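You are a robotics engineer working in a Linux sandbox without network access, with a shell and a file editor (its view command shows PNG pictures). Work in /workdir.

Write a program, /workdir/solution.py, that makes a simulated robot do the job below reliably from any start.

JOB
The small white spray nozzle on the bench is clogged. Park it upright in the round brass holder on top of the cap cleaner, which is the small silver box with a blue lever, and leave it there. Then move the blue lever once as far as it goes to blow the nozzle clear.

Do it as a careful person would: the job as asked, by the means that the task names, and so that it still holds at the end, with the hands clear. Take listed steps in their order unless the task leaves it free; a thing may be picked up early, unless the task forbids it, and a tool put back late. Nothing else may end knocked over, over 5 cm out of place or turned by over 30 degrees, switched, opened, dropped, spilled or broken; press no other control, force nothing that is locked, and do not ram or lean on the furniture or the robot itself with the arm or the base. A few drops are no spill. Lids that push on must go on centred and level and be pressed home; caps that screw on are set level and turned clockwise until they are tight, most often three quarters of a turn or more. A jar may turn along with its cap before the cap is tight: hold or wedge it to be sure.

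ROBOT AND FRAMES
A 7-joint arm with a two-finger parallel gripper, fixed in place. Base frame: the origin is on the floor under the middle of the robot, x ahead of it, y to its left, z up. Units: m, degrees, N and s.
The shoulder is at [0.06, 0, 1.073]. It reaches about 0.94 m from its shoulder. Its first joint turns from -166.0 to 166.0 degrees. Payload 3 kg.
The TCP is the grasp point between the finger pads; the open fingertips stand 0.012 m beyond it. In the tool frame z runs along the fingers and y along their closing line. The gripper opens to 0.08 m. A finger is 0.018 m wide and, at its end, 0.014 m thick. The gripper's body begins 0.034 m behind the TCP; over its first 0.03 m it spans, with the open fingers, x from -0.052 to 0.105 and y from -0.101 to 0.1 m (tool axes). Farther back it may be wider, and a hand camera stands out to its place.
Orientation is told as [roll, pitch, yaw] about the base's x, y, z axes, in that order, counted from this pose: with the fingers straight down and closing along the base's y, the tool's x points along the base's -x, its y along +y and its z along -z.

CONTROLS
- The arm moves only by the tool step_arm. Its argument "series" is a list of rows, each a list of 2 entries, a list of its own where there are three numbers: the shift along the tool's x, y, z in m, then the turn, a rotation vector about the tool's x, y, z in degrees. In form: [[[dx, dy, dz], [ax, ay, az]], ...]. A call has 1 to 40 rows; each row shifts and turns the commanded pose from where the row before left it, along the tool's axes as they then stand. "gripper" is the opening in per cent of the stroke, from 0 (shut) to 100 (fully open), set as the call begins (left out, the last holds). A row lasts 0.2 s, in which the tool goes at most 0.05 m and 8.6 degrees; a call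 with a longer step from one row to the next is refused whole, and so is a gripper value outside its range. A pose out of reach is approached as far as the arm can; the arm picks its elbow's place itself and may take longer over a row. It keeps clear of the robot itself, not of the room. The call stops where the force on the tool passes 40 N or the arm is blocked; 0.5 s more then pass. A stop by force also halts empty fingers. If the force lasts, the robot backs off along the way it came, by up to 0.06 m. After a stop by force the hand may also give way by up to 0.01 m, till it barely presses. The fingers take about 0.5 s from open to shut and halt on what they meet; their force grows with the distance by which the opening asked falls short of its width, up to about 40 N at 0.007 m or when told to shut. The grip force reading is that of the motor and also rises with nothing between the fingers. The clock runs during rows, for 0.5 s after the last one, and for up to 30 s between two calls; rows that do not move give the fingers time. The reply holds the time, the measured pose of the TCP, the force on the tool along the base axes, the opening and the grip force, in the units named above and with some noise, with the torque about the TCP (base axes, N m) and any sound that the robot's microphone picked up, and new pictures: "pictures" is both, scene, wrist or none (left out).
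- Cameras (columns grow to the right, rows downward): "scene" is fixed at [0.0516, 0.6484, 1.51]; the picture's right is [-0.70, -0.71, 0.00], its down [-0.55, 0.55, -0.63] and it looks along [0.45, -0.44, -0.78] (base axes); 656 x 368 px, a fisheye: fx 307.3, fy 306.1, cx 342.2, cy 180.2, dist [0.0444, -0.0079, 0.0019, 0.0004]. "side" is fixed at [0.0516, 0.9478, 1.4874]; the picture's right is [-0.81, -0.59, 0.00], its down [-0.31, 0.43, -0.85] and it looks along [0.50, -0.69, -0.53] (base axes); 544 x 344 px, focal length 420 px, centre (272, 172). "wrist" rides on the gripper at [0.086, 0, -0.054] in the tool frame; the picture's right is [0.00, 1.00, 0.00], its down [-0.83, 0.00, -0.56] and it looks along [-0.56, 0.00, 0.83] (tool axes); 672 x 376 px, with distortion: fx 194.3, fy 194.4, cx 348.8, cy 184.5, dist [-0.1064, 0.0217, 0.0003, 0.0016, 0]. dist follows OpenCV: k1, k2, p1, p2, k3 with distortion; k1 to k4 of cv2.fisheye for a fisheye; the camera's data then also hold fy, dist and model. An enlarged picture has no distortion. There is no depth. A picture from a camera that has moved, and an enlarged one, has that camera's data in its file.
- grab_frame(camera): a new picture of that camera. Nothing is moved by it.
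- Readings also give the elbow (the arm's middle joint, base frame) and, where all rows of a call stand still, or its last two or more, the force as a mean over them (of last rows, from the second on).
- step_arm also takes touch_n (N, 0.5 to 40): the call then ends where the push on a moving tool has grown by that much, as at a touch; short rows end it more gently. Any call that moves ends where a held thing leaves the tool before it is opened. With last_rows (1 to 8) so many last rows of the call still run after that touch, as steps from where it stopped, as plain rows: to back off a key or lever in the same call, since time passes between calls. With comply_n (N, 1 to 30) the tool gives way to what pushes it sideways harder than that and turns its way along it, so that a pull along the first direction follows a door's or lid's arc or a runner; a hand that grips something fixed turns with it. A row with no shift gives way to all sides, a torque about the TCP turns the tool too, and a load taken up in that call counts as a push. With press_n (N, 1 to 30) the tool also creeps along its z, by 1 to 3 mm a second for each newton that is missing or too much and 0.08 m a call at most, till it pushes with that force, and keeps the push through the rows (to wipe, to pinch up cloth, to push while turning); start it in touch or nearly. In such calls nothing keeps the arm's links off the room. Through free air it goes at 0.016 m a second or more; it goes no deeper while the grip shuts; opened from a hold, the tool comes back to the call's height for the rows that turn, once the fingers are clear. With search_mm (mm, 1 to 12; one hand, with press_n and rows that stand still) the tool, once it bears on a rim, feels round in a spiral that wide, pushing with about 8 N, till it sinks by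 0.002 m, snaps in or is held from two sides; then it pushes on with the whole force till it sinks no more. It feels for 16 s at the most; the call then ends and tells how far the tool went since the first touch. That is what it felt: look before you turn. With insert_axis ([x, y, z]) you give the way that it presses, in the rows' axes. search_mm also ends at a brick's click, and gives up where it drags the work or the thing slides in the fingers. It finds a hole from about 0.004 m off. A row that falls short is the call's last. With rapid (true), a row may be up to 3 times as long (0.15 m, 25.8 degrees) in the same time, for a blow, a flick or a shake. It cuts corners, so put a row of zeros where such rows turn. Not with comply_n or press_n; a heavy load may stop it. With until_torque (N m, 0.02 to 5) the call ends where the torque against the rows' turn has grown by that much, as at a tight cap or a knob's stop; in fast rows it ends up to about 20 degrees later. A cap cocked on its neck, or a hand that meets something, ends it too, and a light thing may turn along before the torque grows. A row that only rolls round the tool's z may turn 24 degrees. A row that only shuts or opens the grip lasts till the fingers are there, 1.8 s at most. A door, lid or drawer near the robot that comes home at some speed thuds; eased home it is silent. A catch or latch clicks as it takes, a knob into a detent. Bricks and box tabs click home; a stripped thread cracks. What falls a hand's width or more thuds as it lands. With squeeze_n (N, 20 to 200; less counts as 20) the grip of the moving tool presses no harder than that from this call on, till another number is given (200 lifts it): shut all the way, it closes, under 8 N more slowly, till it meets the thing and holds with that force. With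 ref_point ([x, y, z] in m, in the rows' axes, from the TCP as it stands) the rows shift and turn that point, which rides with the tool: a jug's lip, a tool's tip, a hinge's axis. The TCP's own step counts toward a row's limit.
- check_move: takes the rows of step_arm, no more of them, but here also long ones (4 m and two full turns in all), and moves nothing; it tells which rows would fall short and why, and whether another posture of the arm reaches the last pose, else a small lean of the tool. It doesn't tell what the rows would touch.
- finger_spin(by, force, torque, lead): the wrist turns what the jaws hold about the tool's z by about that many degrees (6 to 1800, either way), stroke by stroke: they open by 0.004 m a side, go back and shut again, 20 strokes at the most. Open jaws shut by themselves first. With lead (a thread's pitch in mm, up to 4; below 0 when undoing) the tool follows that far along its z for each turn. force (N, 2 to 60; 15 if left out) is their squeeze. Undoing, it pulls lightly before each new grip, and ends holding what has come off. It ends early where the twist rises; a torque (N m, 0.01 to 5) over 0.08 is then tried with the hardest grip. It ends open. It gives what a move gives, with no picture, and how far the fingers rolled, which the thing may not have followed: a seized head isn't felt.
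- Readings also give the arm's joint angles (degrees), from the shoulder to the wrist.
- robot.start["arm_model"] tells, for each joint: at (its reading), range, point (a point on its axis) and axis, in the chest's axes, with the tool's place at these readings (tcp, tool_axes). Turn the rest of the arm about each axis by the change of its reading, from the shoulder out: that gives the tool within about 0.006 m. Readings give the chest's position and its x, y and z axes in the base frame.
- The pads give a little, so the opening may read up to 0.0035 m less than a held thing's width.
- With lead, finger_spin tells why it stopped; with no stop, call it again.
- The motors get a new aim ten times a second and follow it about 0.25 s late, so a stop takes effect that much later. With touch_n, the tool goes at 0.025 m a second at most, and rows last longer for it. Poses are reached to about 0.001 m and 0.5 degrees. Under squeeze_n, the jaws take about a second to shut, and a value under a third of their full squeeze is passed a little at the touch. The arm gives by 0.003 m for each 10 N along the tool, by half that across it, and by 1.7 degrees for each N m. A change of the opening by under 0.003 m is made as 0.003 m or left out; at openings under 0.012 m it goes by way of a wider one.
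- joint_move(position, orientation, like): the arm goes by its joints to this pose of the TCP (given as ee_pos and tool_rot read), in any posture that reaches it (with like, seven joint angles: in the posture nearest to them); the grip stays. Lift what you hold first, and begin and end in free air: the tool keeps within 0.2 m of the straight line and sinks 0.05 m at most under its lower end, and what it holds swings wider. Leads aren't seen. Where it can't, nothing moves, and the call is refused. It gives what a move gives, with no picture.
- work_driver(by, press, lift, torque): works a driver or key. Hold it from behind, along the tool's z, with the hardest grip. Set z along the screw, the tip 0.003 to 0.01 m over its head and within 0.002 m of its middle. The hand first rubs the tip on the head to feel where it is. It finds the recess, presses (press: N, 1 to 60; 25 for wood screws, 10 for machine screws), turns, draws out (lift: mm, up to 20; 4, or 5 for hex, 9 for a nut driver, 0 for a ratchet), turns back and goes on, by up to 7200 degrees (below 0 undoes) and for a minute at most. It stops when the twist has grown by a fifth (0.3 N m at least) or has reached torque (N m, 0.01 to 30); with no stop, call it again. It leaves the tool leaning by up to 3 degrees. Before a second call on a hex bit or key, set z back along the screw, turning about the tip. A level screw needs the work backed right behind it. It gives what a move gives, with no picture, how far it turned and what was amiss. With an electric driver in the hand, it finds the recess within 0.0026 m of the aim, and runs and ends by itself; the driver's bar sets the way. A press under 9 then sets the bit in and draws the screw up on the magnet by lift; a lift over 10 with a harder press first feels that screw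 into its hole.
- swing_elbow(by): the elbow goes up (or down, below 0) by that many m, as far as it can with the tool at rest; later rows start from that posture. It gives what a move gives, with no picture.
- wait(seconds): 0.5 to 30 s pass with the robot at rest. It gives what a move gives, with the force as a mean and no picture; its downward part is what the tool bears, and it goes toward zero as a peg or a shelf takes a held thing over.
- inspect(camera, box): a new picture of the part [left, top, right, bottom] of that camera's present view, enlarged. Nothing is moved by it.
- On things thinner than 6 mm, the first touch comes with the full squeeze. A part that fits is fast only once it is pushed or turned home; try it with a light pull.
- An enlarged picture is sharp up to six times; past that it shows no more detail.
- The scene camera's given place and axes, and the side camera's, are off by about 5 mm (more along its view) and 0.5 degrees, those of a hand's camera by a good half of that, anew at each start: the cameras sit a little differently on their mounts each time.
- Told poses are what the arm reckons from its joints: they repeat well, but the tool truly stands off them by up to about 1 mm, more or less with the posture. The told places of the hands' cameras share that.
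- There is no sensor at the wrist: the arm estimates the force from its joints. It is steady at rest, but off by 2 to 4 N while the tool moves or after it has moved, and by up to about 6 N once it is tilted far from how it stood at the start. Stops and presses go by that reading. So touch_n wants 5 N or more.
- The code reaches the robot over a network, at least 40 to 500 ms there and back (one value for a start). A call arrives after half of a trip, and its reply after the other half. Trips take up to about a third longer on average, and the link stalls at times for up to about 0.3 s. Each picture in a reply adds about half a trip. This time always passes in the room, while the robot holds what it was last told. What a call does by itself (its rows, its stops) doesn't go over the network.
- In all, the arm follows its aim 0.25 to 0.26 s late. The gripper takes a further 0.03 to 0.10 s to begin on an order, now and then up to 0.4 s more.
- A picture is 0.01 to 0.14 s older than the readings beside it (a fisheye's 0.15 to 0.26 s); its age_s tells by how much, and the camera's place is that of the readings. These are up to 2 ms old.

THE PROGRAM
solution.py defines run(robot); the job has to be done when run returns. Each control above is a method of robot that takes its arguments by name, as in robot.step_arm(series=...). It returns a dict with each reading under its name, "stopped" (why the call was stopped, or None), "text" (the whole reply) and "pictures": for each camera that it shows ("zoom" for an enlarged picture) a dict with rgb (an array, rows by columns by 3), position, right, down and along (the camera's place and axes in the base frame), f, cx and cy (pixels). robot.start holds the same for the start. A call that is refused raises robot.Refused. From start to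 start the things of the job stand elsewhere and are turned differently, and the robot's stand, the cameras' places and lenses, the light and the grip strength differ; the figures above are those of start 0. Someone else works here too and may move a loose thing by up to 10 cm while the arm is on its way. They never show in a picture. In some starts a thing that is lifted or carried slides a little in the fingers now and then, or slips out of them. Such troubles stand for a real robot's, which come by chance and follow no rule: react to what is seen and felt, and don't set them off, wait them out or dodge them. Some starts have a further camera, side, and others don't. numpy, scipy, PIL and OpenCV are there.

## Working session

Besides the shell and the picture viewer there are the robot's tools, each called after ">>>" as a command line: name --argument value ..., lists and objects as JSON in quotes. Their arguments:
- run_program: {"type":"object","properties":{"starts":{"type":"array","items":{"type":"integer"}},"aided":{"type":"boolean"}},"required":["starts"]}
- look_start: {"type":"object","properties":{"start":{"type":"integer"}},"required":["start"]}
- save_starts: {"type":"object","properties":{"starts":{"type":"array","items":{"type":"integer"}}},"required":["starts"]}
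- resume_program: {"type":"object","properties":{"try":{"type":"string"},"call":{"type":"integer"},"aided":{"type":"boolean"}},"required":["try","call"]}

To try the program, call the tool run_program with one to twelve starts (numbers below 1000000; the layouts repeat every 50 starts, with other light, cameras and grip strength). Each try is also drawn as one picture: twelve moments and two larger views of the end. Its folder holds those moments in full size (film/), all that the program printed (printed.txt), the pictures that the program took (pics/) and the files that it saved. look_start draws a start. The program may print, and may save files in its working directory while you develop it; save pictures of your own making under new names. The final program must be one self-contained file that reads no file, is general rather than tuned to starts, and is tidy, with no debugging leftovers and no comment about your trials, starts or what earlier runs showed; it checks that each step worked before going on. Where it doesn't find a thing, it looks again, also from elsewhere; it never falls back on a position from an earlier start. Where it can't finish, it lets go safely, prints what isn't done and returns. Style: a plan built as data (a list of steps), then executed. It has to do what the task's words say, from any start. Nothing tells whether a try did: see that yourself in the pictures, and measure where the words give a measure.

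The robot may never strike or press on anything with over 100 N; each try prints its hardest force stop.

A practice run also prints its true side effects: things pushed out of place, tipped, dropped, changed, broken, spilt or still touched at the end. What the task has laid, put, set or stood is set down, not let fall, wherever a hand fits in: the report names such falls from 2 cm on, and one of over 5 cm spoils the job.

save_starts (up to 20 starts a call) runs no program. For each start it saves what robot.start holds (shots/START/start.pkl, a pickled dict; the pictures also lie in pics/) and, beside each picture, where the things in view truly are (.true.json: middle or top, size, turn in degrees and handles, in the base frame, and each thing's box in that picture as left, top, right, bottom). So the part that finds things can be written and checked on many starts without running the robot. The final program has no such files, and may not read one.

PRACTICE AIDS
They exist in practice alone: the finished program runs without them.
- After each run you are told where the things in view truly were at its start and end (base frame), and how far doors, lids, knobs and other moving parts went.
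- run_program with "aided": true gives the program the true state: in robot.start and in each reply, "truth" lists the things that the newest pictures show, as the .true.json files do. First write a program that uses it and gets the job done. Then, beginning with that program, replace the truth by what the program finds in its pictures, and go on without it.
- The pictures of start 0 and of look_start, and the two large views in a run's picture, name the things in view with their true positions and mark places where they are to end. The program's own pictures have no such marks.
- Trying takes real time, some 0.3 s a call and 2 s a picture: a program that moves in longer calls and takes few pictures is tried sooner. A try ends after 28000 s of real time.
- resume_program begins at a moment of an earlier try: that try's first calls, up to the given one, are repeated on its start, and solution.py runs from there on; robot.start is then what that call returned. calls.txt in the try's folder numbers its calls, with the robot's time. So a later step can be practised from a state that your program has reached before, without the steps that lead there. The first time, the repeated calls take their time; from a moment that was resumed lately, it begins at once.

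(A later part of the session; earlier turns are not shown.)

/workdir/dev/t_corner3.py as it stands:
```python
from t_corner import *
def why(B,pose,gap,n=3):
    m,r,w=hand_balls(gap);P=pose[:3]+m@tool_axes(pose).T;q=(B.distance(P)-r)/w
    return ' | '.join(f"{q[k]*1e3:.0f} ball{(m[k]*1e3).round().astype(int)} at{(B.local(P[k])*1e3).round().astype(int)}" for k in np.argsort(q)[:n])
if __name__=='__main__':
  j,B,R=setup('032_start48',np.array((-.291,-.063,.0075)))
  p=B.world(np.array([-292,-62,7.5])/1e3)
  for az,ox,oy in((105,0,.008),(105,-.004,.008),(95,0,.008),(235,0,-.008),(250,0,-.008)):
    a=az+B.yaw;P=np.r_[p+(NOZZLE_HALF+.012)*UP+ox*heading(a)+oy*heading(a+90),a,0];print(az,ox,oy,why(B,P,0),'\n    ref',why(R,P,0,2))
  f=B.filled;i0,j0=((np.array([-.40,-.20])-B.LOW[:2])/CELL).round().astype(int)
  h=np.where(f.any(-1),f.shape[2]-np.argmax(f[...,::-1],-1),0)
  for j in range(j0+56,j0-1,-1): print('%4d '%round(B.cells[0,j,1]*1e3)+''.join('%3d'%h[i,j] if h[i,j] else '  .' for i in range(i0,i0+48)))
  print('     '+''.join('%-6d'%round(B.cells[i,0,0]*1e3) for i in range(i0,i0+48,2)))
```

```bash
cd /workdir; sed -n 764,836p solution.py; sed -n 955,1092p solution.py
```

```text
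def told_axes(reply):
    return Rotation.from_euler("xyz", reply["tool_rot"], degrees=True).as_matrix() @ LEVEL_HAND


class Arm:
    """Moves the tool through poses, foresees the joints on the way, and takes pictures."""

    def __init__(self, robot):
        self.robot = robot
        model = robot.start["arm_model"]
        chest, axes = np.array(robot.start["chest position"]), np.array(robot.start["chest axes"])
        self.rest, self.limits = np.radians(model["at"]), np.radians(model["range"])
        self.pivots, self.axles = chest + model["point"] @ axes, unit(model["axis"] @ axes)
        self.rest_tcp, self.rest_axes = chest + model["tcp"] @ axes, (model["tool_axes"] @ axes).T
        self.shoulder = self.pivots[1]
        self.mount = np.zeros(6)
        self.trail = []
        self.note(robot.start, self.unwrap(180.0, self.rest_tcp))
        self.home, self.home_joints = self.pose, self.joints

    def note(self, reply, azimuth):
        self.joints = np.radians(reply["joint angles"])
        self.gap = reply["finger_gap"]
        self.axes = told_axes(reply)
        self.pose = np.r_[reply["ee_pos"], azimuth + wrap(bearing(self.axes[:, 1]) + 90 - azimuth),
                          np.degrees(np.arctan2(self.axes[2, 0], -self.axes[2, 2]))]

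    def unwrap(self, azimuth, place):
        """The same azimuth, counted so that the last joint is nearest to the middle of its range."""
        centre = bearing(place[:3] - self.shoulder) + 180 - np.degrees(self.limits[6].mean())
        return centre + wrap(azimuth - centre)

    def forward(self, joints):
        turn, shift, pivots, axles = np.eye(3), np.zeros(3), [], []
        turns = Rotation.from_rotvec(self.axles * (joints - self.rest)[:, None]).as_matrix()
        for pivot, axle, own in zip(self.pivots, self.axles, turns):
            pivots.append(turn @ pivot + shift)
            axles.append(turn @ axle)
            turn, shift = turn @ own, shift + turn @ (pivot - own @ pivot)
        return turn @ self.rest_tcp + shift, turn @ self.rest_axes, np.array(pivots), np.array(axles)

    def can_follow(self, waypoints, joints):
        """Whether this path stays in the arm's easy reach, begun with these joints."""
        poses = spread(waypoints, 0.04)
        low, high = self.limits[:, 0] + np.radians(10), self.limits[:, 1] - np.radians(10)
        low[[3, 5]] = np.radians((34, 14))
        low, high = np.minimum(low, joints - 0.03), np.maximum(high, joints + 0.03)
        for pose, axes in zip(poses, tool_axes(poses)):
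            for _ in range(6):
                tcp, now, pivots, axles = self.forward(joints)
                miss = np.r_[pose[:3] - tcp, Rotation.from_matrix(axes @ now.T).as_rotvec()]
                jacobian = np.vstack([np.cross(axles, tcp - pivots).T, axles.T])
                joints = joints + jacobian.T @ np.linalg.solve(jacobian @ jacobian.T + 1e-4 * np.eye(6), miss)
                if np.linalg.norm(miss[:3]) < 0.004:
                    break
            if np.linalg.norm(miss[:3]) > 0.004 or not between(joints, low, high):
                return False
        return True

    def forearm(self, poses):
        """About where the wrist and the near end of the forearm lie at these poses."""
        along, flange = tool_axes(poses)[..., 2], flanges(poses)
        back = unit(self.shoulder + 0.25 * UP - flange)
        left = unit(np.cross(along, back))
        wrist = flange + 0.088 * np.cross(left, along)
        return np.stack([wrist, wrist + 0.07 * left, wrist + 0.13 * back + 0.04 * left], -2)

    def neutral(self, pose):
        """A pose in the middle of the arm's reach, on the way to this one."""
        return np.r_[self.shoulder + 0.42 * heading(bearing(pose[:3] - self.shoulder)) + 0.12 * UP, pose[3], 0]

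    def reaches(self, *poses):
        return self.can_follow([self.home, self.neutral(poses[0]), *poses], self.home_joints)

def strain(room):
    """By how many times a way with so little room counts as longer."""
    return 3 * (np.maximum(0.025 - room, 0) / 0.01) ** 2 + 8000 * np.maximum(0.002 - room, 0)


class Planner:
    """Finds ways for the hand with this opening; with a load, low ones over open bench."""

    def __init__(self, arm, bench, gap, load=None):
        self.arm, self.bench, self.gap, self.load = arm, bench, gap, load
        self.random = np.random.default_rng(len(arm.trail))

    def room(self, poses):
        return np.minimum(self.bench.room(poses, self.gap, self.load),
                          self.bench.distance(self.arm.forearm(poses)).min(-1) - 0.055)

    def rate(self, paths, count=10):
        """The cost of each path of waypoints, and the least room on it."""
        legs = np.diff(paths, axis=1)
        poses = paths[:, :-1, None] + legs[:, :, None] * np.linspace(0.5 / count, 1, count)[:, None]
        room, local = self.room(poses), self.bench.local(poses[..., :3])
        stretch = np.linalg.norm(flanges(poses) - self.arm.shoulder, axis=-1)
        ends = stretch[:, [0, -1], [0, -1]].max(1)[:, None, None]
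        price = 1 + strain(room) + 200 * (np.maximum(stretch - np.maximum(ends, 0.7), 0) + np.maximum(0.3 - stretch, 0))
        price += 400 * np.maximum(0.04 - local[..., 2], 0)
        if self.load is not None:
            below = self.bench.distance(self.bench.world(local * (1, 1, 0)))
            price += (400 * local[..., 2] ** 2 + 40 * np.maximum(self.bench.front + 0.09 - local[..., 1], 0)
                      + 80 * np.maximum(0.025 - below, 0))
        return (price.mean(2) * effort(legs)).sum(1), room.min((1, 2))

    def exits(self, pose):
        """Poses to which the hand can back out of this one, the best first, and the least room on the way to each."""
        costs, rooms = self.rate(np.stack(np.broadcast_arrays(pose, pose + EXITS), 1), 8)
        order = np.argsort(costs + 0.08 * strain(self.room(pose + EXITS)))
        return pose + EXITS[order], rooms[order]

    def drafts(self, start, goal):
        """First tries at a way: over the top at several heights, and with the turn made low at some spot."""
        ends = [(start, goal), *zip(self.exits(start)[0][:3], self.exits(goal)[0][:3])]
        floor, paths = self.bench.origin[2], []
        for first, last in ends:
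            for height in (0, 0.07, 0.12, 0.18, 0.25, 0.32):
                tops = np.array([first, last])
                tops[:, 2] = np.maximum(tops[:, 2], floor + height)
                centre = tops.mean(0)
                for via in (centre, (centre + self.arm.neutral(centre)) / 2):
                    paths.append([start, first, tops[0], via, tops[1], last, goal])
        if self.load is not None:
            for (first, last), spot in product(ends[:2], start[:2] + lattice(*[np.linspace(-0.12, 0.12, 7)] * 2)):
                turn = [np.r_[spot, floor + 0.04, pose[3:]] for pose in (start, goal)]
                paths.append([start, first, *turn, np.r_[(spot + last[:2]) / 2, last[2:]], last, goal])
        return np.array(paths)

    def way(self, goal):
        """Waypoints from where the arm is to the goal: the best draft that the arm can follow, improved by trial."""
        least = min(*self.room(np.array([self.arm.pose, goal])), 0.006) - 0.006

        def ranked(paths):
            costs, rooms = self.rate(paths)
            costs += 500 * np.maximum(least + 0.004 - rooms, 0)
            return sorted(map(Way, costs, rooms, paths), key=lambda way: way.cost)

        def is_easy(way):
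            return self.arm.can_follow(way.path, self.arm.joints)

        drafts = ranked(self.drafts(self.arm.pose, goal))
        easy = list(islice(filter(is_easy, drafts), 3))
        improved = (easy or drafts)[:1]
        for size in np.geomspace(0.08, 0.008, 18):
            moved = self.random.random((24, 7, 1)) < np.r_[0, [0.4] * 5, 0][:, None]
            trials = ranked(improved[0].path + moved * size * self.random.normal(0, (1, 1, 1, 400, 150), (24, 1, 5)))
            better = [way for way in trials[:4] if way.cost < improved[0].cost]
            improved[:0] = islice(filter(is_easy, better) if easy else better, 1)
        for way in improved[::4] + easy + drafts[::8]:
            if way.room >= least and self.arm.confirms(way.path):
                return way.path
        self.bench.snags.append(goal)
        raise OutOfReach("there is no free way")

    def climb(self, height):
        """Rise to this height by whatever short steps the robot can make while its joints are near their stops."""
        arm = self.arm
        for _ in range(25):
            steps = arm.pose + self.random.normal((0, 0, 0.015, 0, 0), (0.025, 0.025, 0.02, 12, 12), (90, 5))
            paths = np.stack(np.broadcast_arrays(arm.pose, steps[np.argsort(-steps[:, 2])]), 1)
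            free = self.rate(paths)[1] > min(self.room(arm.pose[None])[0], 0.02) - 0.003
            for path in islice(filter(arm.confirms, paths[free]), 1):
                arm.follow(path[1:], 0.01, touch_n=12)
            if arm.pose[2] > height:
                return
        raise OutOfReach("the arm cannot rise")

    def travel(self, goal):
        """Go to the goal: briskly in the open, slowly and ready to stop at a touch where it is tight."""
        way = self.way(goal)
        tight = np.array([self.room(spread(leg, 0.01, 4)).min() < 0.013 for leg in zip(way, way[1:])])
        for run in np.split(np.arange(len(tight)), 1 + np.flatnonzero(np.diff(tight))):
            if tight[run[0]]:
                stopped = self.arm.follow(way[run + 1], 0.005, touch_n=9)
            else:
                stopped = self.arm.follow(way[run + 1], 0.03 if self.load is None else 0.02)
            if stopped and self.load is not None and abs(self.arm.gap - self.gap) > 0.005:
                raise Trouble("the nozzle slipped out of the fingers")
            if stopped:
                self.bench.snags.append(self.arm.pose)
                self.arm.back_off(0.02)
                raise Trouble(stopped)


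# ---------------------------------------------------------------- the job

SQUEEZE, HOVER, DRAG = 30, 0.012, 0.028
HAND_TILTS = np.array([-28, -20, -10, 0, 10, 18, 25, 30, 35, 40, 47])
SIDESTEPS, SLANTS = (0, 0.014, -0.014, 0.027, -0.027), (-8, 0, 8, 38, 45, 52)
DOCK_AZIMUTH, DOCK_TILTS = 46, (33, 41)
SEAT, EASY_REACH = 0.0651, 0.63

Nozzle = namedtuple("Nozzle", "centre top")
Grasp = namedtuple("Grasp", "cost room pose gap moves")


def moves_left(rise):
    """The moves that a nozzle still needs once it is let go with its top rising by this much (the sine), and
    by how many degrees it falls over first."""
    slope = np.degrees(np.arcsin(np.clip(rise, -1, 1)))
    return 2 - np.round(slope / 90), np.abs(slope - 90 * np.round(slope / 90))


def best_release(tops, most_fall=27):
    """For nozzles held with their tops along these tool directions: the tilt at which to set each down, and the
    moves it then needs, with a fraction added for the fall."""
    tilts = np.radians(HAND_TILTS)
    moves, fall = moves_left(tops[:, :1] * np.sin(tilts) - tops[:, 2:] * np.cos(tilts))
    moves = moves + fall / 60 + 9 * (fall > most_fall) + np.abs(HAND_TILTS - 15) / 1000
    return HAND_TILTS[np.argmin(moves, 1)], moves.min(1)
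```

```bash
cd /workdir; sed -n 1322,1530p solution.py; sed -n 455,595p solution.py; cat dev/parts/90_dev.py; cat dev/build.sh
```

```text
        raise Trouble("the nozzle is not in sight")

    # ------------------------------------------------------------ handling the nozzle

    def grasp_options(self, sidestep):
        """Poses at which the fingers stand on both sides of the nozzle, what each costs, and the moves it leaves.
        A lying nozzle is taken by its sides or its ends, or at need across its diagonal."""
        centre, top = self.nozzle
        standing = abs(top[2]) > 0.7
        azimuths = np.arange(0, 360, 5) if standing else bearing(top) + lattice(range(0, 360, 90), SLANTS).sum(1)
        azimuths, tilts, shifts = lattice(azimuths, HAND_TILTS, (-0.003, 0, 0.003)).T
        ahead = heading(azimuths)
        tips = CUP_RIM - SEAT - NOZZLE_HALF if standing else 0.002 - NOZZLE_RADIUS
        places = (centre + (tips + fingertip_drop(tilts))[:, None] * UP + sidestep * heading(azimuths + 90)
                  + (shifts + 0.003 * ahead @ top)[:, None] * ahead)
        poses = np.c_[places, self.arm.unwrap(azimuths, centre), tilts]
        lean = np.abs(tilts - np.clip(tilts, *DOCK_TILTS))
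        ready = top[2] > 0.7 and np.linalg.norm((centre - self.rim)[:2]) > CUP_RADIUS
        moves = np.where(ready & (lean < 9), lean / 20, best_release(top @ tool_axes(poses))[1])
        askew = 0 if standing else np.abs(np.sin(2 * np.radians(azimuths - bearing(top))))
        costs = (0.35 * moves + 40 * np.abs(shifts) + 0.1 * effort(poses - self.dock_pose(35, 0))
                 + 2 * abs(sidestep) ** 0.5 + 0.3 * askew + 0.7 * (askew > 0.5))
        return poses, costs, moves.astype(int)

    def choose_grasp(self):
        """The grasp that leaves the fewest moves and has the most room. Where room is short the hand stands to one
        side, opened wider, and one finger slides the nozzle to the middle."""
        best = Grasp(np.inf, -np.inf, None, None, None)
        for sidestep in SIDESTEPS:
            planner = Planner(self.arm, self.bench, PICK_GAP + 2 * abs(sidestep))
            poses, costs, moves = self.grasp_options(sidestep)
            if costs.min() > best.cost:
                break
            rooms = np.minimum(planner.room(poses), planner.room(shifted(poses, HOVER * UP)))
            for i in np.argsort(costs + 0.06 * strain(rooms))[:400]:
                if costs[i] + 0.06 * strain(rooms[i]) > best.cost or rooms[i] < -0.012:
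                    break
                ways, least = planner.exits(shifted(poses[i], HOVER * UP))
                cost = costs[i] + 0.06 * strain(min(rooms[i], least[0]))
                if cost < best.cost and self.arm.reaches(ways[0], poses[i]):
                    best = Grasp(cost, rooms[i], poses[i], planner.gap, moves[i])
        return best

    def plan_grasp(self):
        """Choose the grasp; where it is tight, map that corner from more sides first. Where there is none at all,
        the fingertips may brush past the feet of what stands there."""
        grasp, centre = self.choose_grasp(), self.nozzle.centre
        if grasp.room < 0.015 and all(np.linalg.norm(centre - corner) > 0.04 for corner in self.corners):
            self.corners.append(centre)
            self.views += self.look_round(centre, 6)
            self.bench.measure(self.views)
            self.bench.vacate(centre)
            grasp = self.choose_grasp()
        for radius in (0.021, 0.027, 0.033):
            if grasp.pose is None:
                self.bench.vacate(centre, radius)
                grasp = self.choose_grasp()
        return grasp

    def plan_drag(self, least):
        """The poses between which the shut fingertips, with at least this much room, can drag the nozzle to a more
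        open place, or None."""
        arm, bench, centre = self.arm, self.bench, self.nozzle.centre
        azimuths, directions, sides = lattice(range(0, 360, 10), range(0, 360, 20), (-0.007, 0, 0.007)).T
        places = centre + (NOZZLE_HALF + fingertip_drop(0)) * UP + sides[:, None] * heading(azimuths + 90)
        shifts = DRAG * heading(directions)
        drags = np.stack([np.c_[at, arm.unwrap(azimuths, centre), 0 * azimuths] for at in (places, places + shifts)], 1)
        rooms = Planner(arm, bench, 0).rate(shifted(drags, 0.004 * UP))[1]
        passes = bench.distance(centre + shifts[:, None] * np.array([[0.3], [0.6], [1]])).min(1)
        gains = np.minimum(bench.distance(centre + shifts), 0.05) - bench.distance(centre[None])
        on_bench = bench.local(centre + shifts)[:, 1] > bench.front + 0.03
        fair = on_bench & (rooms > least) & (passes > 0.005) & (gains > 0.008)
        costs = 0.01 * effort(drags[:, 0] - arm.pose) + 0.001 * strain(rooms) + 0.3 * np.abs(sides) - gains
        return next((drag for drag in drags[fair][np.argsort(costs[fair])] if arm.reaches(*drag)), None)

    def drag(self, first, last):
        """Bear lightly on top of the nozzle at the first pose and take it along toward the last."""
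        arm, self.handled = self.arm, True
        arm.grip(0)
        self.planner().travel(shifted(first, HOVER * UP))
        arm.settle(shifted(first, HOVER * UP))
        arm.follow([shifted(first, -0.003 * UP)], 0.0012, touch_n=6)
        pressed = shifted(arm.pose, -0.001 * UP)
        arm.follow([pressed, pressed + last - first], 0.003)
        arm.go([shifted(arm.pose, 2 * HOVER * UP)], 0.004)
        self.last_seen = self.nozzle.centre + 0.7 * (last - first)[:3]

    def check_place(self):
        """Where the nozzle is, as seen from right beside it. If it is hidden from here, the last measure stands."""
        centre, top = self.nozzle
        if not self.bench.in_sight(self.arm.pose[:3] + self.arm.axes @ CAMERA_EYE, centre):
            return centre
        seen = sighting(self.arm.close(centre, 0.04), centre, top, 0.004)
        if seen is None and (self.missed_at is None or np.linalg.norm(self.missed_at - centre) > 0.003):
            self.missed_at = centre
            raise Trouble("the nozzle is no longer where it was")
        return centre if seen is None else seen

    def take(self, grasp):
        """Close the fingers on the nozzle and lift it a little."""
        arm = self.arm
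        arm.open(grasp.gap)
        self.planner().travel(shifted(grasp.pose, HOVER * UP))
        centre = self.check_place()
        pose, self.handled = shifted(grasp.pose, (centre - self.nozzle.centre) * (1, 1, 0)), True
        arm.settle(shifted(pose, HOVER * UP))
        if arm.follow([pose], 0.002, touch_n=7) and arm.pose[2] > pose[2] + 0.004:
            self.bench.snags.append(arm.pose)
            arm.back_off(HOVER)
            raise Trouble("the hand met something on its way down")
        arm.grip(0, squeeze_n=SQUEEZE)
        load = Nozzle((centre - arm.pose[:3]) @ arm.axes * (1, 0, 1), self.nozzle.top @ arm.axes)
        if not self.holds(load):
            arm.grip(grasp.gap)
            arm.back_off(HOVER)
            raise Trouble("the fingers missed the nozzle")
        self.load = load
        arm.go([shifted(arm.pose, HOVER * UP)], 0.004)
        self.check_load()

    def holds(self, load=None):
        """Whether the fingers stand as far apart as the nozzle is wide, the way it lies in them."""
        along = abs((load or self.load).top[1])
        return 0.011 < self.arm.gap < 0.0016 + 2 * (NOZZLE_HALF * along + NOZZLE_RADIUS * max(1 - along ** 2, 0) ** 0.5)

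    def check_load(self):
        """Look at how the nozzle sits in the fingers."""
        arm = self.arm
        if not self.holds():
            raise Trouble("the nozzle slipped out of the fingers")
        centre = arm.pose[:3] + arm.axes @ self.load.centre
        seen = sighting(arm.close(centre, 0.04), centre, arm.axes @ self.load.top, 0.003)
        if seen is not None:
            self.load = Nozzle((seen - arm.pose[:3]) @ arm.axes, self.load.top)

    def release(self, place):
        """Open the fingers, and note where and how the nozzle is likely to be now."""
        self.arm.grip(PICK_GAP)
        self.last_seen, self.likely_top = place, self.arm.axes @ self.load.top
        self.load = self.nozzle = None

    def lower_and_release(self, pose, slack):
        """Lower the nozzle from above this pose till it touches, within slack of it, then let go and rise."""
        arm = self.arm
        arm.follow([shifted(pose, -0.004 * UP)], 0.0012, touch_n=6)
        if not self.holds():
            raise Trouble("the nozzle slipped out of the fingers")
        if arm.pose[2] > pose[2] + slack:
            arm.go([shifted(arm.pose, 0.006 * UP)], 0.003)
            return False
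        self.release(arm.pose[:3] + arm.axes @ self.load.centre)
        arm.go([shifted(arm.pose, 0.016 * UP)], 0.004)
        return True

    def can_stand_up(self, release):
        """Whether the held nozzle, let go at this pose to lie there, can be taken again so as to stand it up."""
        azimuths = self.arm.unwrap(bearing(tool_axes(release) @ self.load.top) + np.array([0, 180]), release)
        poses = np.c_[np.tile(release[:3], (2, 1)), azimuths, HAND_TILTS[[0, -1]]]
        return any(map(self.arm.reaches, poses[self.bench.room(shifted(poses, 0.004 * UP), PICK_GAP) > 0.02]))

    def set_down(self):
        """Set the nozzle down on an open part of the bench, turned as far toward upright as the hand can."""
        arm, bench, planner = self.arm, self.bench, self.planner()
        tilt = best_release(self.load.top[None], 34)[0][0]
        axes = tool_axes(np.array([0, 0, 0, 0, tilt], float))
        rise = abs(axes[2] @ self.load.top)
        depth = NOZZLE_HALF * rise + 0.0065 * np.sqrt(max(1 - rise ** 2, 0)) - axes[2] @ self.load.centre
        cells = bench.cells[::4, ::4][ndimage.binary_erosion(bench.bare, iterations=3)[::4, ::4]]
        places = bench.world(cells + max(depth, fingertip_drop(tilt)) * UP)
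        ready = self.dock_pose(35, 0) + np.pad(bench.world(cells + 0.006 * UP) - self.rim, ((0, 0), (0, 2)))
        costs = (np.linalg.norm(places - arm.pose[:3], axis=1) + np.linalg.norm(places - self.rim, axis=1)
                 + 12 * np.maximum(bench.front + 0.085 - cells[:, 1], 0) + 3 * np.maximum(cells[:, 1], 0)
                 + 12 * np.maximum(0.08 - bench.distance(places), 0) + 0.1 * strain(bench.room(ready, PICK_GAP)))
        index = lattice(np.argsort(costs)[:30], range(0, 360, 20))
        spots = index[:, 0].astype(int)
        poses = np.c_[places[spots], arm.unwrap(index[:, 1], arm.pose), np.full(len(spots), tilt)]
        low_ways = np.stack(np.broadcast_arrays(arm.pose, shifted(poses, HOVER * UP)), 1)
        order = np.argsort(costs[spots] + 0.5 * effort(poses - arm.pose) + 0.05 * strain(planner.room(poses))
                           + 0.5 * np.minimum(planner.rate(low_ways)[0], 1.5))
        handy = (pose for pose in poses[order[:400]] if rise > 0.7 or self.can_stand_up(pose))
        for pose in chain(handy, poses[order[:150]]):
            if arm.reaches(pose):
                planner.travel(shifted(pose, HOVER * UP))
                self.lower_and_release(pose, 2 * HOVER)
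                return
        raise Trouble("there is no open place for the nozzle")

    def present_nozzle(self):
        """Move and turn the nozzle till it stands where the hand can take it straight to the holder."""
        for _ in range(7):
            self.grasp = self.plan_grasp()
            drag = self.plan_drag(max(self.grasp.room - 0.003, -0.004)) if self.grasp.room < 0.006 else None
            if drag is not None:
                self.drag(*drag)
            elif self.grasp.pose is None:
                raise Trouble("the hand has no room at the nozzle")
            elif self.grasp.moves > 0:
                self.take(self.grasp)
                self.set_down()
            else:
                return
            self.find_nozzle()
        raise Trouble("the nozzle does not stand free")

    def pick_up(self):
        self.take(self.grasp)

    def park(self):
        """Carry the nozzle to the holder and lower it in; where it meets the rim, try a little to each side."""
class Bench:
    """The room over the bench, in the cleaner's frame, as wide views from many places show it."""

    LOW = np.array([-0.75, -0.45, 0.0])
    SHAPE = (300, 170, 54)

    def __init__(self, pose):
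        self.origin, self.yaw = pose[:3], pose[3]
        self.axes = level_axes(self.yaw)
        self.cells = self.LOW + CELL * lattice(range(self.SHAPE[0]), range(self.SHAPE[1]), [0]).reshape(
            *self.SHAPE[:2], 3)
        self.to_cleaner = self.layers(cleaner_distance, self.cells)
        self.front = self.bare = self.filled = self.to_known = self.distances = None
        self.snags = []

    def layers(self, distance, cells):
        return np.dstack([distance(cells + (k + 0.5) * CELL * UP) for k in range(self.SHAPE[2])])

    def world(self, local):
        return self.origin + np.asarray(local) @ self.axes

    def local(self, points):
        return (points - self.origin) @ self.axes.T

    def measure(self, views):
        """Map what stands here: all from the bench up that no view sees the bench top through, and
        all of a strong colour that the views agree on. At the bench's far ends thin things go unseen,
        so the room over what stands there counts as taken."""
        images = [view.without_hand(view.logs(0.7) @ TONES) for view in views]

        def level(height):
            points = self.world(self.cells + height * UP)
            return np.array([sample(image, view.project(points)) for view, image in zip(views, images)])

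        tops = level(0.0)
        near = between(self.cells[..., :2], (-0.3, -0.2), (0.3, 0.2))
        gains = np.nan_to_num(middle((tops - middle(tops))[:, near].swapaxes(0, 1)))
        gains += middle(middle(tops - gains[:, None, None])[near])
        images = [image - gain for image, gain in zip(images, gains)]
        tops = level(0.0)
        steps = np.minimum(np.abs(tops[:, :, 2:] - tops[:, :, :-2]) @ (1, 2, 2), 0.5)
        edge = np.nanmean(middle(steps)[np.abs(self.cells[:, 0, 0]) < 0.4], 0)
        self.front = self.cells[0, 1 + np.nanargmax(edge * (self.cells[0, 1:-1, 1] < -0.2)), 1]
        wooden = between(tops, (-0.5, -0.05, -0.06), (0.3, 0.25, 0.2))
        bare = self.bare_parts(tops)
        self.bare = (bare.sum(0) >= 2) & (self.cells[..., 1] > self.front)
        masks = np.stack([bare, bare | ndimage.binary_opening(wooden, np.ones((1, 2, 2)))], -1).astype(np.float32)

        through = np.zeros((2, *self.SHAPE), np.uint8)
        solid, red = np.zeros((2, *self.SHAPE), bool)
        for k in range(self.SHAPE[2]):
            for view, mask in zip(views, masks):
                eye = (self.local(view.eye) - self.LOW) / CELL
                grow = eye[2] / max(eye[2] - k - 0.5, 0.1)
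                warp = np.array([[grow, 0, eye[1] * (1 - grow)], [0, grow, eye[0] * (1 - grow)]])
                through[..., k] += np.moveaxis(cv2.warpAffine(
                    mask, warp, self.SHAPE[1::-1], flags=cv2.INTER_LINEAR | cv2.WARP_INVERSE_MAP), -1, 0) > 0.9
            tones = level((k + 0.5) * CELL)
            usual, seen = middle(tones), np.isfinite(tones[..., 0]).sum(0)
            alike = between(np.abs(tones - usual), -1, (0.45, 0.3, 0.2)).sum(0)
            strong = ~between(usual, (-0.6, -0.45, -0.2), (9, 0.45, 0.5))
            solid[..., k] = (through[0, ..., k] == 0) & strong & (alike >= np.maximum(4, 0.7 * seen))
            red[..., k] = usual[..., 2] > 0.5

        labels, _ = ndimage.label(solid, np.ones((3, 3, 3)))
        solid &= np.bincount(labels.ravel())[labels] >= 12
        solid[..., 3:] |= ndimage.binary_dilation(solid & red, np.ones((3, 3, 3)))[..., 3:]
        grown = ndimage.binary_dilation(solid, np.ones((3, 3, 1))) & (through[0] <= 0.25 * len(views))
        solid[..., 10:] = ndimage.binary_dilation(solid | grown, np.ones((1, 1, 5)))[..., 10:]
        for k in range(self.SHAPE[2] - 2, -1, -1):
            solid[..., k] |= solid[..., k + 1] & (through[0, ..., k] <= 0.25 * len(views))
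        unseen = np.cumprod(through[1] == 0, 2, dtype=bool)
        self.filled = solid | (unseen & unseen[..., 1:2])
        self.filled[self.cells[..., 1] < self.front + 0.015] = False
        around_plate = np.array(PLATE)[:, :2] + ((-0.018, -0.018), (0.018, 0.008))
        self.filled[between(self.cells[..., :2], *around_plate)] = False
        labels, _ = ndimage.label(self.filled, np.ones((3, 3, 3)))
        self.filled &= np.isin(labels, labels[..., :8])
        far_and_tall = self.filled[..., 14] & (np.abs(self.cells[..., 0]) > WELL_SEEN)
        self.filled[ndimage.binary_dilation(far_and_tall, np.ones((3, 3)), 4), 18:45] = True
        self.to_known = self.to_cleaner
        dish = self.find_dish(views, middle(level(0.01)))
        if dish is not None:
            own = (self.world(self.cells) - dish[:3]) @ level_axes(dish[3]).T
            self.filled[between(np.abs(own) - DISH[1], -1, 0.012) & ~self.filled[..., 13:].any(-1)] = False
            self.to_known = np.minimum(self.to_cleaner, self.layers(dish_distance, own))
        self.vacate(self.origin)

    def find_dish(self, views, tones):
        """The pose of the shallow pale dish, or None; tones is a map of the colours just over the bench top."""
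        pale = np.nan_to_num(tones @ (0.3, -1, 0), nan=-1, posinf=-1, neginf=-1).astype(np.float32)
        edge, out = (np.pad(part, ((0, 0), (0, 1))) for part in outline(box_corners(*DISH)[:, :2], 22)[:2])
        probes = np.vstack([edge + step * out for step in (-0.003, -0.009, 0.003, 0.009)])

        def score(poses):
            inside, outside = np.split(sample(pale, (placed(probes, poses) - self.LOW)[..., 1::-1] / CELL), 2, 1)
            return np.tanh((inside - outside) / 0.15).mean(1)

        def fit(part):
            guess, _ = search_grid(score, part[np.argmax(score(part))], (0.012, 0.012, 0, 12), (7, 7, 2, 7), 2)
            pose, shares = fit_outlines(views, lambda pose, _: [(placed(box_corners(*DISH), pose), -YELLOW, 48)],
                                        np.r_[self.world(guess[:3]), self.yaw + guess[3]], (0.02, 0.02, 0.001, 10),
                                        (0.008, 0.005, 0.003, 0.002))
            return pose, np.median(shares)

        poses = lattice(np.arange(-0.45, 0.45, 0.01), np.arange(self.front, 0.15, 0.01), (0,), range(0, 180, 10))
        pose, share = max(map(fit, np.array_split(poses, 5)), key=lambda found: found[1])
        return pose if share > 0.45 else None

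    def bare_parts(self, tops):
        """For each view, the cells at which it shows the bare bench top, paint stains included."""
        tops[~between(tops, (-0.7, -0.3, -0.2), (0.5, 0.35, 0.4))] = np.nan
        tops[(tops[..., 0] > 0.1) & (tops[..., 1] < -0.2)] = np.nan
        usual = middle(tops)
        alike = between(np.abs(tops - usual), -1, (0.13, 0.06, 0.045))
        steady = alike.sum(0) >= np.maximum(2, 0.5 * np.isfinite(tops[..., 0]).sum(0))
        wood = ndimage.binary_opening(steady & (usual[..., 1] > -0.06), np.ones((3, 3)))
        stained = ndimage.distance_transform_edt(~wood) * CELL < 0.05
        return ndimage.binary_opening(alike & steady & stained, np.ones((1, 2, 2)))

    def vacate(self, place, radius=0.015):
        """Take the nozzle at this place out of the map, and all that is low within this radius of it."""
        self.filled[np.linalg.norm((self.cells - self.local(place))[..., :2], axis=-1) < radius, :8] = False
        self.distances = np.minimum(ndimage.distance_transform_edt(~self.filled) * CELL, self.to_known)

    def distance(self, points):
        """How far these points are from the cleaner and all else that stands on the bench."""
        index = (self.local(points) - self.LOW) / CELL - (0, 0, 0.5)
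        return ndimage.map_coordinates(self.distances, np.moveaxis(index, -1, 0), order=1, mode="nearest")

    def room(self, poses, gap, load=None):
        """The free room around the hand at each pose; load is the middle of a held nozzle in the tool frame.
        Near a pose at which the hand has snagged there is less room than the map shows."""
        middles, radii, wants = hand_balls(gap)
        if load is not None:
            middles, radii, wants = np.vstack([middles, load]), np.r_[radii, 0.009], np.r_[wants, 0.4]
        points = poses[..., None, :3] + middles @ tool_axes(poses).swapaxes(-1, -2)
        over = np.where(wants == 1, 2 * (points[..., 2] - self.origin[2] - radii) + 0.008, 1)
        room = np.minimum((self.distance(points) - radii) / wants, over).min(-1)
        return room - sum(0.01 * np.exp(-(effort(wrap(poses - snag)) / 0.03) ** 2) for snag in self.snags)



# ================= development tail
import pickle, time, traceback
_L = open("log.txt", "w")
_T = {}
_REC = []
_S = {"t": 0}
np.set_printoptions(precision=4, suppress=True, linewidth=200)
def LOG(*a):
    print(f"[{_S['t']:6.1f}]", *a, file=_L, flush=True)
def _mm(v): return (np.asarray(v) * 1e3).round(1).tolist()
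class _Robot:
    def __init__(s, r):
        s.r = r; s.start = r.start; s.Refused = r.Refused; s.n = 0; s.truth(r.start)
        if "wrist" not in (s.start.get("pictures") or {}): s.start = dict(s.start, pictures=r.grab_frame(camera="wrist")["pictures"])
    def truth(s, rep):
        t = rep.get("truth")
        if t:
            _T.update({x["name"]: x for x in (t if isinstance(t, list) else t["things"])})
    def __getattr__(s, name):
        def call(**kw):
            rep = getattr(s.r, name)(**kw); s.n += 1; s.truth(rep); _S["t"] = rep.get("time_s", _S["t"])
            if name == "check_move":
                if "fall short" in rep["text"]: LOG("   chk", rep["text"][:160])
            elif name in ("swing_elbow", "joint_move"):
                LOG("   swing", name, kw.get("by"), rep["ee_pos"], rep["tool_rot"], rep["joint angles"], rep["stopped"] or "")
            elif name == "step_arm":
                o = {k: v for k, v in kw.items() if k not in ("series", "pictures")}
                LOG("   call", s.n, len(kw["series"]), o, rep["ee_pos"], rep["tool_rot"], "F", rep["wrist_force"], "gap", rep["finger_gap"], rep["joint angles"], rep["stopped"] or "",
                    *[l for l in rep["text"].split("\n") if "heard" in l or "short" in l])
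            elif name == "wait":
                LOG("   wait F", rep["wrist_force"], {k: v for k, v in _T.get("cap cleaner air lever", {}).items() if "turn" in k or "angle" in k or "at" == k})
            elif rep.get("pictures"):
                p = dict(list(rep["pictures"].values())[0]); p["rgb"] = cv2.imencode(".png", np.asarray(p["rgb"], np.uint8))[1]
                _REC.append(dict(n=s.n, tag=_S.get("tag"), pic=p, mount=_S["job"].arm.mount.copy(), truth=_T.get("clogged nozzle")))
                LOG("   pic", len(_REC) - 1, name)
            return rep
        return call
def _wrap(owner, name, show=None):
    f = owner[name] if isinstance(owner, dict) else getattr(owner, name)
    def g(*a, **k):
        old = _S.get("tag"); t = time.process_time()
        if owner is Job: _S["tag"] = name; _S["job"] = a[0]; LOG(">", name)
        try:
            r = f(*a, **k)
        except Trouble as e:
            LOG("! ", name, e); raise
        finally:
            _S["tag"] = old
        if show:
            try: LOG("= ", name, show(r, *a), f"cpu {time.process_time() - t:.1f}")
            except Exception as e: LOG("= ", name, "??", e)
        return r
    if isinstance(owner, dict): owner[name] = g
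    else: setattr(owner, name, g)
    return f, g
def _tn(c):
    t = _T.get("clogged nozzle")
    return f"err{_mm(c - t['centre'])}t{t.get('tilt')}" if t else ""
def _loc(p): return _mm(_S["job"].bench.local(p[:3]))
def _pose(p): j = _S["job"]; return _loc(p), round(p[3] - j.bench.yaw) % 360, round(p[4])
G = globals()
_wrap(G, "spot_cleaner", lambda r, *a: r)
_wrap(G, "fit_cleaner", lambda r, *a: r)
_wrap(G, "camera_shift", lambda r, *a: r)
_wrap(G, "fit_cup", lambda r, v, rim: (_mm(r[0] - rim), r[1], _mm(r[0] - _T["cap cleaner spigot"]["top"]) if "cap cleaner spigot" in _T else ""))
_wrap(G, "find_pose", lambda r, *a: [(_loc(c), ax.round(2).tolist(), round(float(m), 2), _tn(c)) for c, ax, m in r])
_wrap(G, "find_outlet", lambda r, *a: {k: (round(float(v[0]), 2), None if v[1] is None else v[1].round(1).tolist()) for k, v in zip((1, -1), r)})
_wrap(Planner, "way", lambda r, s, g: (_pose(r[-1]), "room", _mm(s.room(r[[0, -1]])), _mm(s.rate(r[None])[1]), "z", [int(_loc(p)[2]) for p in r]))
_wrap(Bench, "find_dish", lambda r, s, *a: (_mm(s.local(r[:3])), r[3], _T.get("clogged caps dish", {}).get("centre"), r))
_map = {}
for _n, _sh in dict(find_cleaner=None, map_bench=lambda r, j: (j.bench.front, j.cleaner), measure_holder=None, find_nozzle=None, present_nozzle=None, pick_up=None, park=None,
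                    check_parked=None, work_lever=None, clear_hand=None, let_go=None, take=None, drag=None, plan_drag=lambda r, j, *a: r is not None and (_pose(r[0]), _pose(r[1]), _mm(j.bench.room(r, 0))), set_down=None, look_round=None, survey=None,
                    in_holder=lambda r, j: r and (_loc(r.centre), _tn(r.centre)), examine=lambda r, j, p, *a: (_loc(p), r and (_loc(r.centre), r.top.round(2).tolist())),
                    white_things=lambda r, *a: [np.round(_loc(p)).astype(int).tolist() for p in r[:6]],
                    choose_grasp=lambda r, j: (_pose(r.pose), int(r.moves), 'gap', _mm(r.gap), 'room', _mm(j.bench.room(r.pose, r.gap)), round(float(r.cost), 2)),
                    check_place=lambda r, j: (_mm(r - j.nozzle.centre), _tn(r)),
                    check_load=lambda r, j: (_mm(j.load.centre), _tn(j.arm.pose[:3] + j.arm.axes @ j.load.centre)),
                    lower_and_release=lambda r, *a: r).items():
    _f, _g = _wrap(Job, _n, _sh); _map[_f] = _g
PLAN = [s._replace(action=_map[s.action], after_failure=_map[s.after_failure]) for s in PLAN]
_fit = fit_nozzle
def fit_nozzle(views, *a):
    r = _fit(views, *a)
    if len(views) == 1: LOG("   fit1", r[1].round(2), round(r[2], 2))
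    return r
_match = match_nozzle
def match_nozzle(view, c, axes, span):
    r = _match(view, c, axes, span)
    if len(axes) == 1: LOG("   match1", round(r[0][0], 2))
    return r
_run = run
_print = print
_P = []
def print(*a, **k):
    if k: return _print(*a, **k)
    _P.append(a[0]); LOG("P ", *a)
def run(robot):
    try:
        _run(_Robot(robot))
    except Exception:
        traceback.print_exc(); traceback.print_exc(file=_L); _L.flush()
    j = _S["job"]
    _print(_S["t"], len(_P) - 1, _P[-1][-30:] if _P else "")
    pickle.dump(dict(rec=_REC, cleaner=j.cleaner, rim=j.rim, truth=_T, filled=None if j.bench is None else np.packbits(j.bench.filled)), open("data.pkl", "wb"))
#!/bin/bash
cd /workdir/dev/parts
if [ "$1" = final ]; then cat [0-8]*.py > /workdir/solution.py; else cat [0-9]*.py > /workdir/solution.py; fi
python3 -c "import ast;ast.parse(open('/workdir/solution.py').read())" && wc -l /workdir/solution.py
```

```bash
cd /workdir; cat dev/clean.py; cat dev/t_cov.py; ls runs/051_start3028/pics | head -60; head -70 runs/051_start3028/calls.txt | tr '\n' ';'
```

```text
from t_corner3 import *
import os
def cpic(run,n):
    f=glob.glob(f'/workdir/runs/{run}/pics/{n:03d}_[wz]*.png')[0];p=json.load(open(f[:-3]+'json'));p['rgb']=cv2.imread(f)[...,::-1].copy();return p
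def csetup(run,wide,close,extra,guess):
    c=f'/tmp/cs_{run}.pkl'
    if os.path.exists(c): mo,pose=pickle.load(open(c,'rb'))
    else:
        mo=np.r_[camera_shift([cpic(run,n) for n in (2,5,7)],.08)[0],0,0,0]
        pose,turn,share=fit_cleaner([View(cpic(run,n),mo) for n in close+wide],np.array(guess),.15);mo[3:]+=turn;pickle.dump((mo,pose),open(c,'wb'))
    j=Job(Fake(int(run.split('start')[1])));j.cleaner=pose;j.arm.mount=mo;B=j.bench=Bench(pose);B.measure([View(cpic(run,n),mo) for n in wide+extra]);j.rim=B.world(CUP_RIM*UP)
    return j,B,Ref(pose),mo
def s2029(): return csetup('045_start2029',[13,16,19,23,26,28,31,35,39],[17,20,29,33,40],[58,62,65,69,72,76,157,160,164,167,171,174],[.368,.537,.88,-45])
def heights(B,u0,v0,nu=48,nv=56):
  f=B.filled;i0,j0=((np.array([u0,v0])-B.LOW[:2])/CELL).round().astype(int)
  h=np.where(f.any(-1),f.shape[2]-np.argmax(f[...,::-1],-1),0)
  for j in range(j0+nv,j0-1,-1): print('%4d '%round(B.cells[0,j,1]*1e3)+''.join('%3d'%h[i,j] if h[i,j] else '  .' for i in range(i0,i0+nu)))
  print('     '+''.join('%-6d'%round(B.cells[i,0,0]*1e3) for i in range(i0,i0+nu,2)))
if __name__=='__main__':
    j,B,R,mo=s2029();print(j.cleaner,B.front)
    V=[View(cpic('045_start2029',n),mo) for n in (149,153)]
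    place=np.array([.052,.59,.891]);c,ax,m=max(find_pose(V,place),key=lambda f:f[2]);print(B.local(c),ax@B.axes.T,m,bearing(ax)-B.yaw,find_outlet(V,c,ax))
    B.vacate(c);heights(B,-.36,-.24,40,26)
    for az in range(0,360,15):
        row=[]
        for t in list(HAND_TILTS)+[55,62]:
            p=np.r_[c+(0.002-NOZZLE_RADIUS+fingertip_drop(t))*UP,j.arm.unwrap(az+B.yaw,c),t]
            row.append('%4.0f/%-4.0f'%(1e3*B.room(p,PICK_GAP),1e3*clear(R,p[None],PICK_GAP)))
        print('%3d'%az,*row)
import os
os.environ['OMP_NUM_THREADS']='1';os.environ['OPENBLAS_NUM_THREADS']='1'
from clean import *
from multiprocessing import Pool
cv2.setNumThreads(0)
j,B,R,mo=s2029();f0=B.filled.copy()
rng=np.random.default_rng(1);C=[]
while len(C)<int(sys.argv[2]):
    u,v,h=rng.uniform(-.42,.2),rng.uniform(-.232,.08),rng.uniform(0,360)
    d=ref_dist(np.array([u,v,.007]))
    if .008<d<.06: C.append((u,v,h))
def one(c):
    u,v,h=c;p=B.world(np.array([u,v,.007]));B.filled=f0.copy();B.vacate(p);j.nozzle=Nozzle(p,heading(h+B.yaw));t=time.process_time()
    g=j.choose_grasp();dr=j.plan_drag(g.room) if g.room<.006 else None
    if dr is not None: return c,'drag',B.room(spread(dr,.004),0).min(),clear(R,spread(dr,.004),0),dr[0],time.process_time()-t
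    if g.pose is None: return c,'none',0,0,None,time.process_time()-t
    ask=abs(np.sin(2*np.radians(g.pose[3]-h-B.yaw)))>.4
    return c,'askew' if ask else 'grasp',g.room,clear(R,np.array([g.pose,shifted(g.pose,HOVER*UP)]),g.gap),g.pose,time.process_time()-t
with Pool(os.cpu_count()) as P: res=P.map(one,C,4)
pickle.dump(res,open(f'/tmp/cov_{sys.argv[1]}.pkl','wb'))
im=np.full((700,1300,3),255,np.uint8);px=lambda u,v:(int((u+.44)*2000),int((.1-v)*2000))
for c in ref_parts()+[box_corners(*PLATE)]: cv2.polylines(im,[cv2.convexHull(np.array([px(*q[:2]) for q in c]))],True,(120,120,120))
for (u,v,h),k,room,true,pose,t in res:
    col={'none':(0,0,255),'drag':(255,0,0),'grasp':(0,170,0),'askew':(0,170,255)}[k];d=.006*heading(h)
    if k=='drag' and pose[4]!=0: col=(255,0,255)
    cv2.line(im,px(u-d[0],v-d[1]),px(u+d[0],v+d[1]),col,3)
    if true<0: cv2.circle(im,px(u,v),15,(0,0,0))
cv2.imwrite(f'/tmp/cov_{sys.argv[1]}.png',im)
for k in('grasp','askew','drag','none'):
    r=[x for x in res if x[1]==k];print(k,len(r),'true<0:',sum(x[3]<0 for x in r),'cpu max %.1f'%max([x[5] for x in r]+[0]))
000_scene.json
000_scene.png
000_side.json
000_side.png
000_wrist.json
000_wrist.png
002_wrist.json
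002_wrist.png
005_wrist.json
005_wrist.png
007_wrist.json
007_wrist.png
010_wrist.json
010_wrist.png
011_zoom.json
011_zoom.png
013_wrist.json
013_wrist.png
016_wrist.json
016_wrist.png
017_zoom.json
017_zoom.png
019_wrist.json
019_wrist.png
020_zoom.json
020_zoom.png
023_wrist.json
023_wrist.png
026_wrist.json
026_wrist.png
028_wrist.json
028_wrist.png
029_zoom.json
029_zoom.png
031_wrist.json
031_wrist.png
032_zoom.json
032_zoom.png
035_wrist.json
035_wrist.png
039_wrist.json
039_wrist.png
040_zoom.json
040_zoom.png
045_zoom.json
045_zoom.png
049_zoom.json
049_zoom.png
053_zoom.json
053_zoom.png
059_wrist.json
059_wrist.png
063_wrist.json
063_wrist.png
066_wrist.json
066_wrist.png
071_wrist.json
071_wrist.png
074_wrist.json
074_wrist.png
1 4.0 s step_arm;2 4.1 s grab_frame;3 7.2 s step_arm;4 7.4 s grab_frame;5 10.5 s step_arm;6 10.6 s grab_frame;7 17.4 s step_arm;8 17.5 s grab_frame;9 17.8 s inspect;10 21.6 s step_arm;11 21.8 s grab_frame;12 24.9 s step_arm;13 25.0 s grab_frame;14 25.2 s inspect;15 28.3 s step_arm;16 28.5 s grab_frame;17 28.7 s inspect;18 30.8 s step_arm;19 31.0 s grab_frame;20 37.1 s step_arm;21 37.2 s grab_frame;22 39.3 s step_arm;23 39.5 s grab_frame;24 39.7 s inspect;25 41.8 s step_arm;26 42.0 s grab_frame;27 42.2 s inspect;28 44.3 s step_arm;29 44.5 s grab_frame;30 47.5 s step_arm;31 49.0 s step_arm;32 49.1 s grab_frame;33 49.4 s inspect;34 63.6 s step_arm;35 64.3 s check_move;36 66.2 s step_arm;37 66.3 s inspect;38 67.4 s check_move;39 69.4 s step_arm;40 69.6 s inspect;41 70.8 s check_move;42 77.0 s step_arm;43 77.2 s inspect;44 107.4 s check_move;45 113.4 s step_arm;46 116.1 s step_arm;47 116.2 s grab_frame;48 117.2 s check_move;49 120.3 s step_arm;50 120.4 s grab_frame;51 121.4 s check_move;52 126.0 s step_arm;53 126.2 s grab_frame;54 127.5 s check_move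;55 134.6 s step_arm;56 134.8 s grab_frame;57 136.0 s check_move;58 140.2 s step_arm;59 140.4 s grab_frame;60 141.6 s check_move;61 145.4 s step_arm;62 145.6 s grab_frame;63 175.8 s check_move;64 184.3 s step_arm;65 184.4 s inspect;66 185.8 s check_move;67 189.5 s step_arm;68 191.9 s step_arm;69 192.1 s inspect;70 193.1 s check_move;
```

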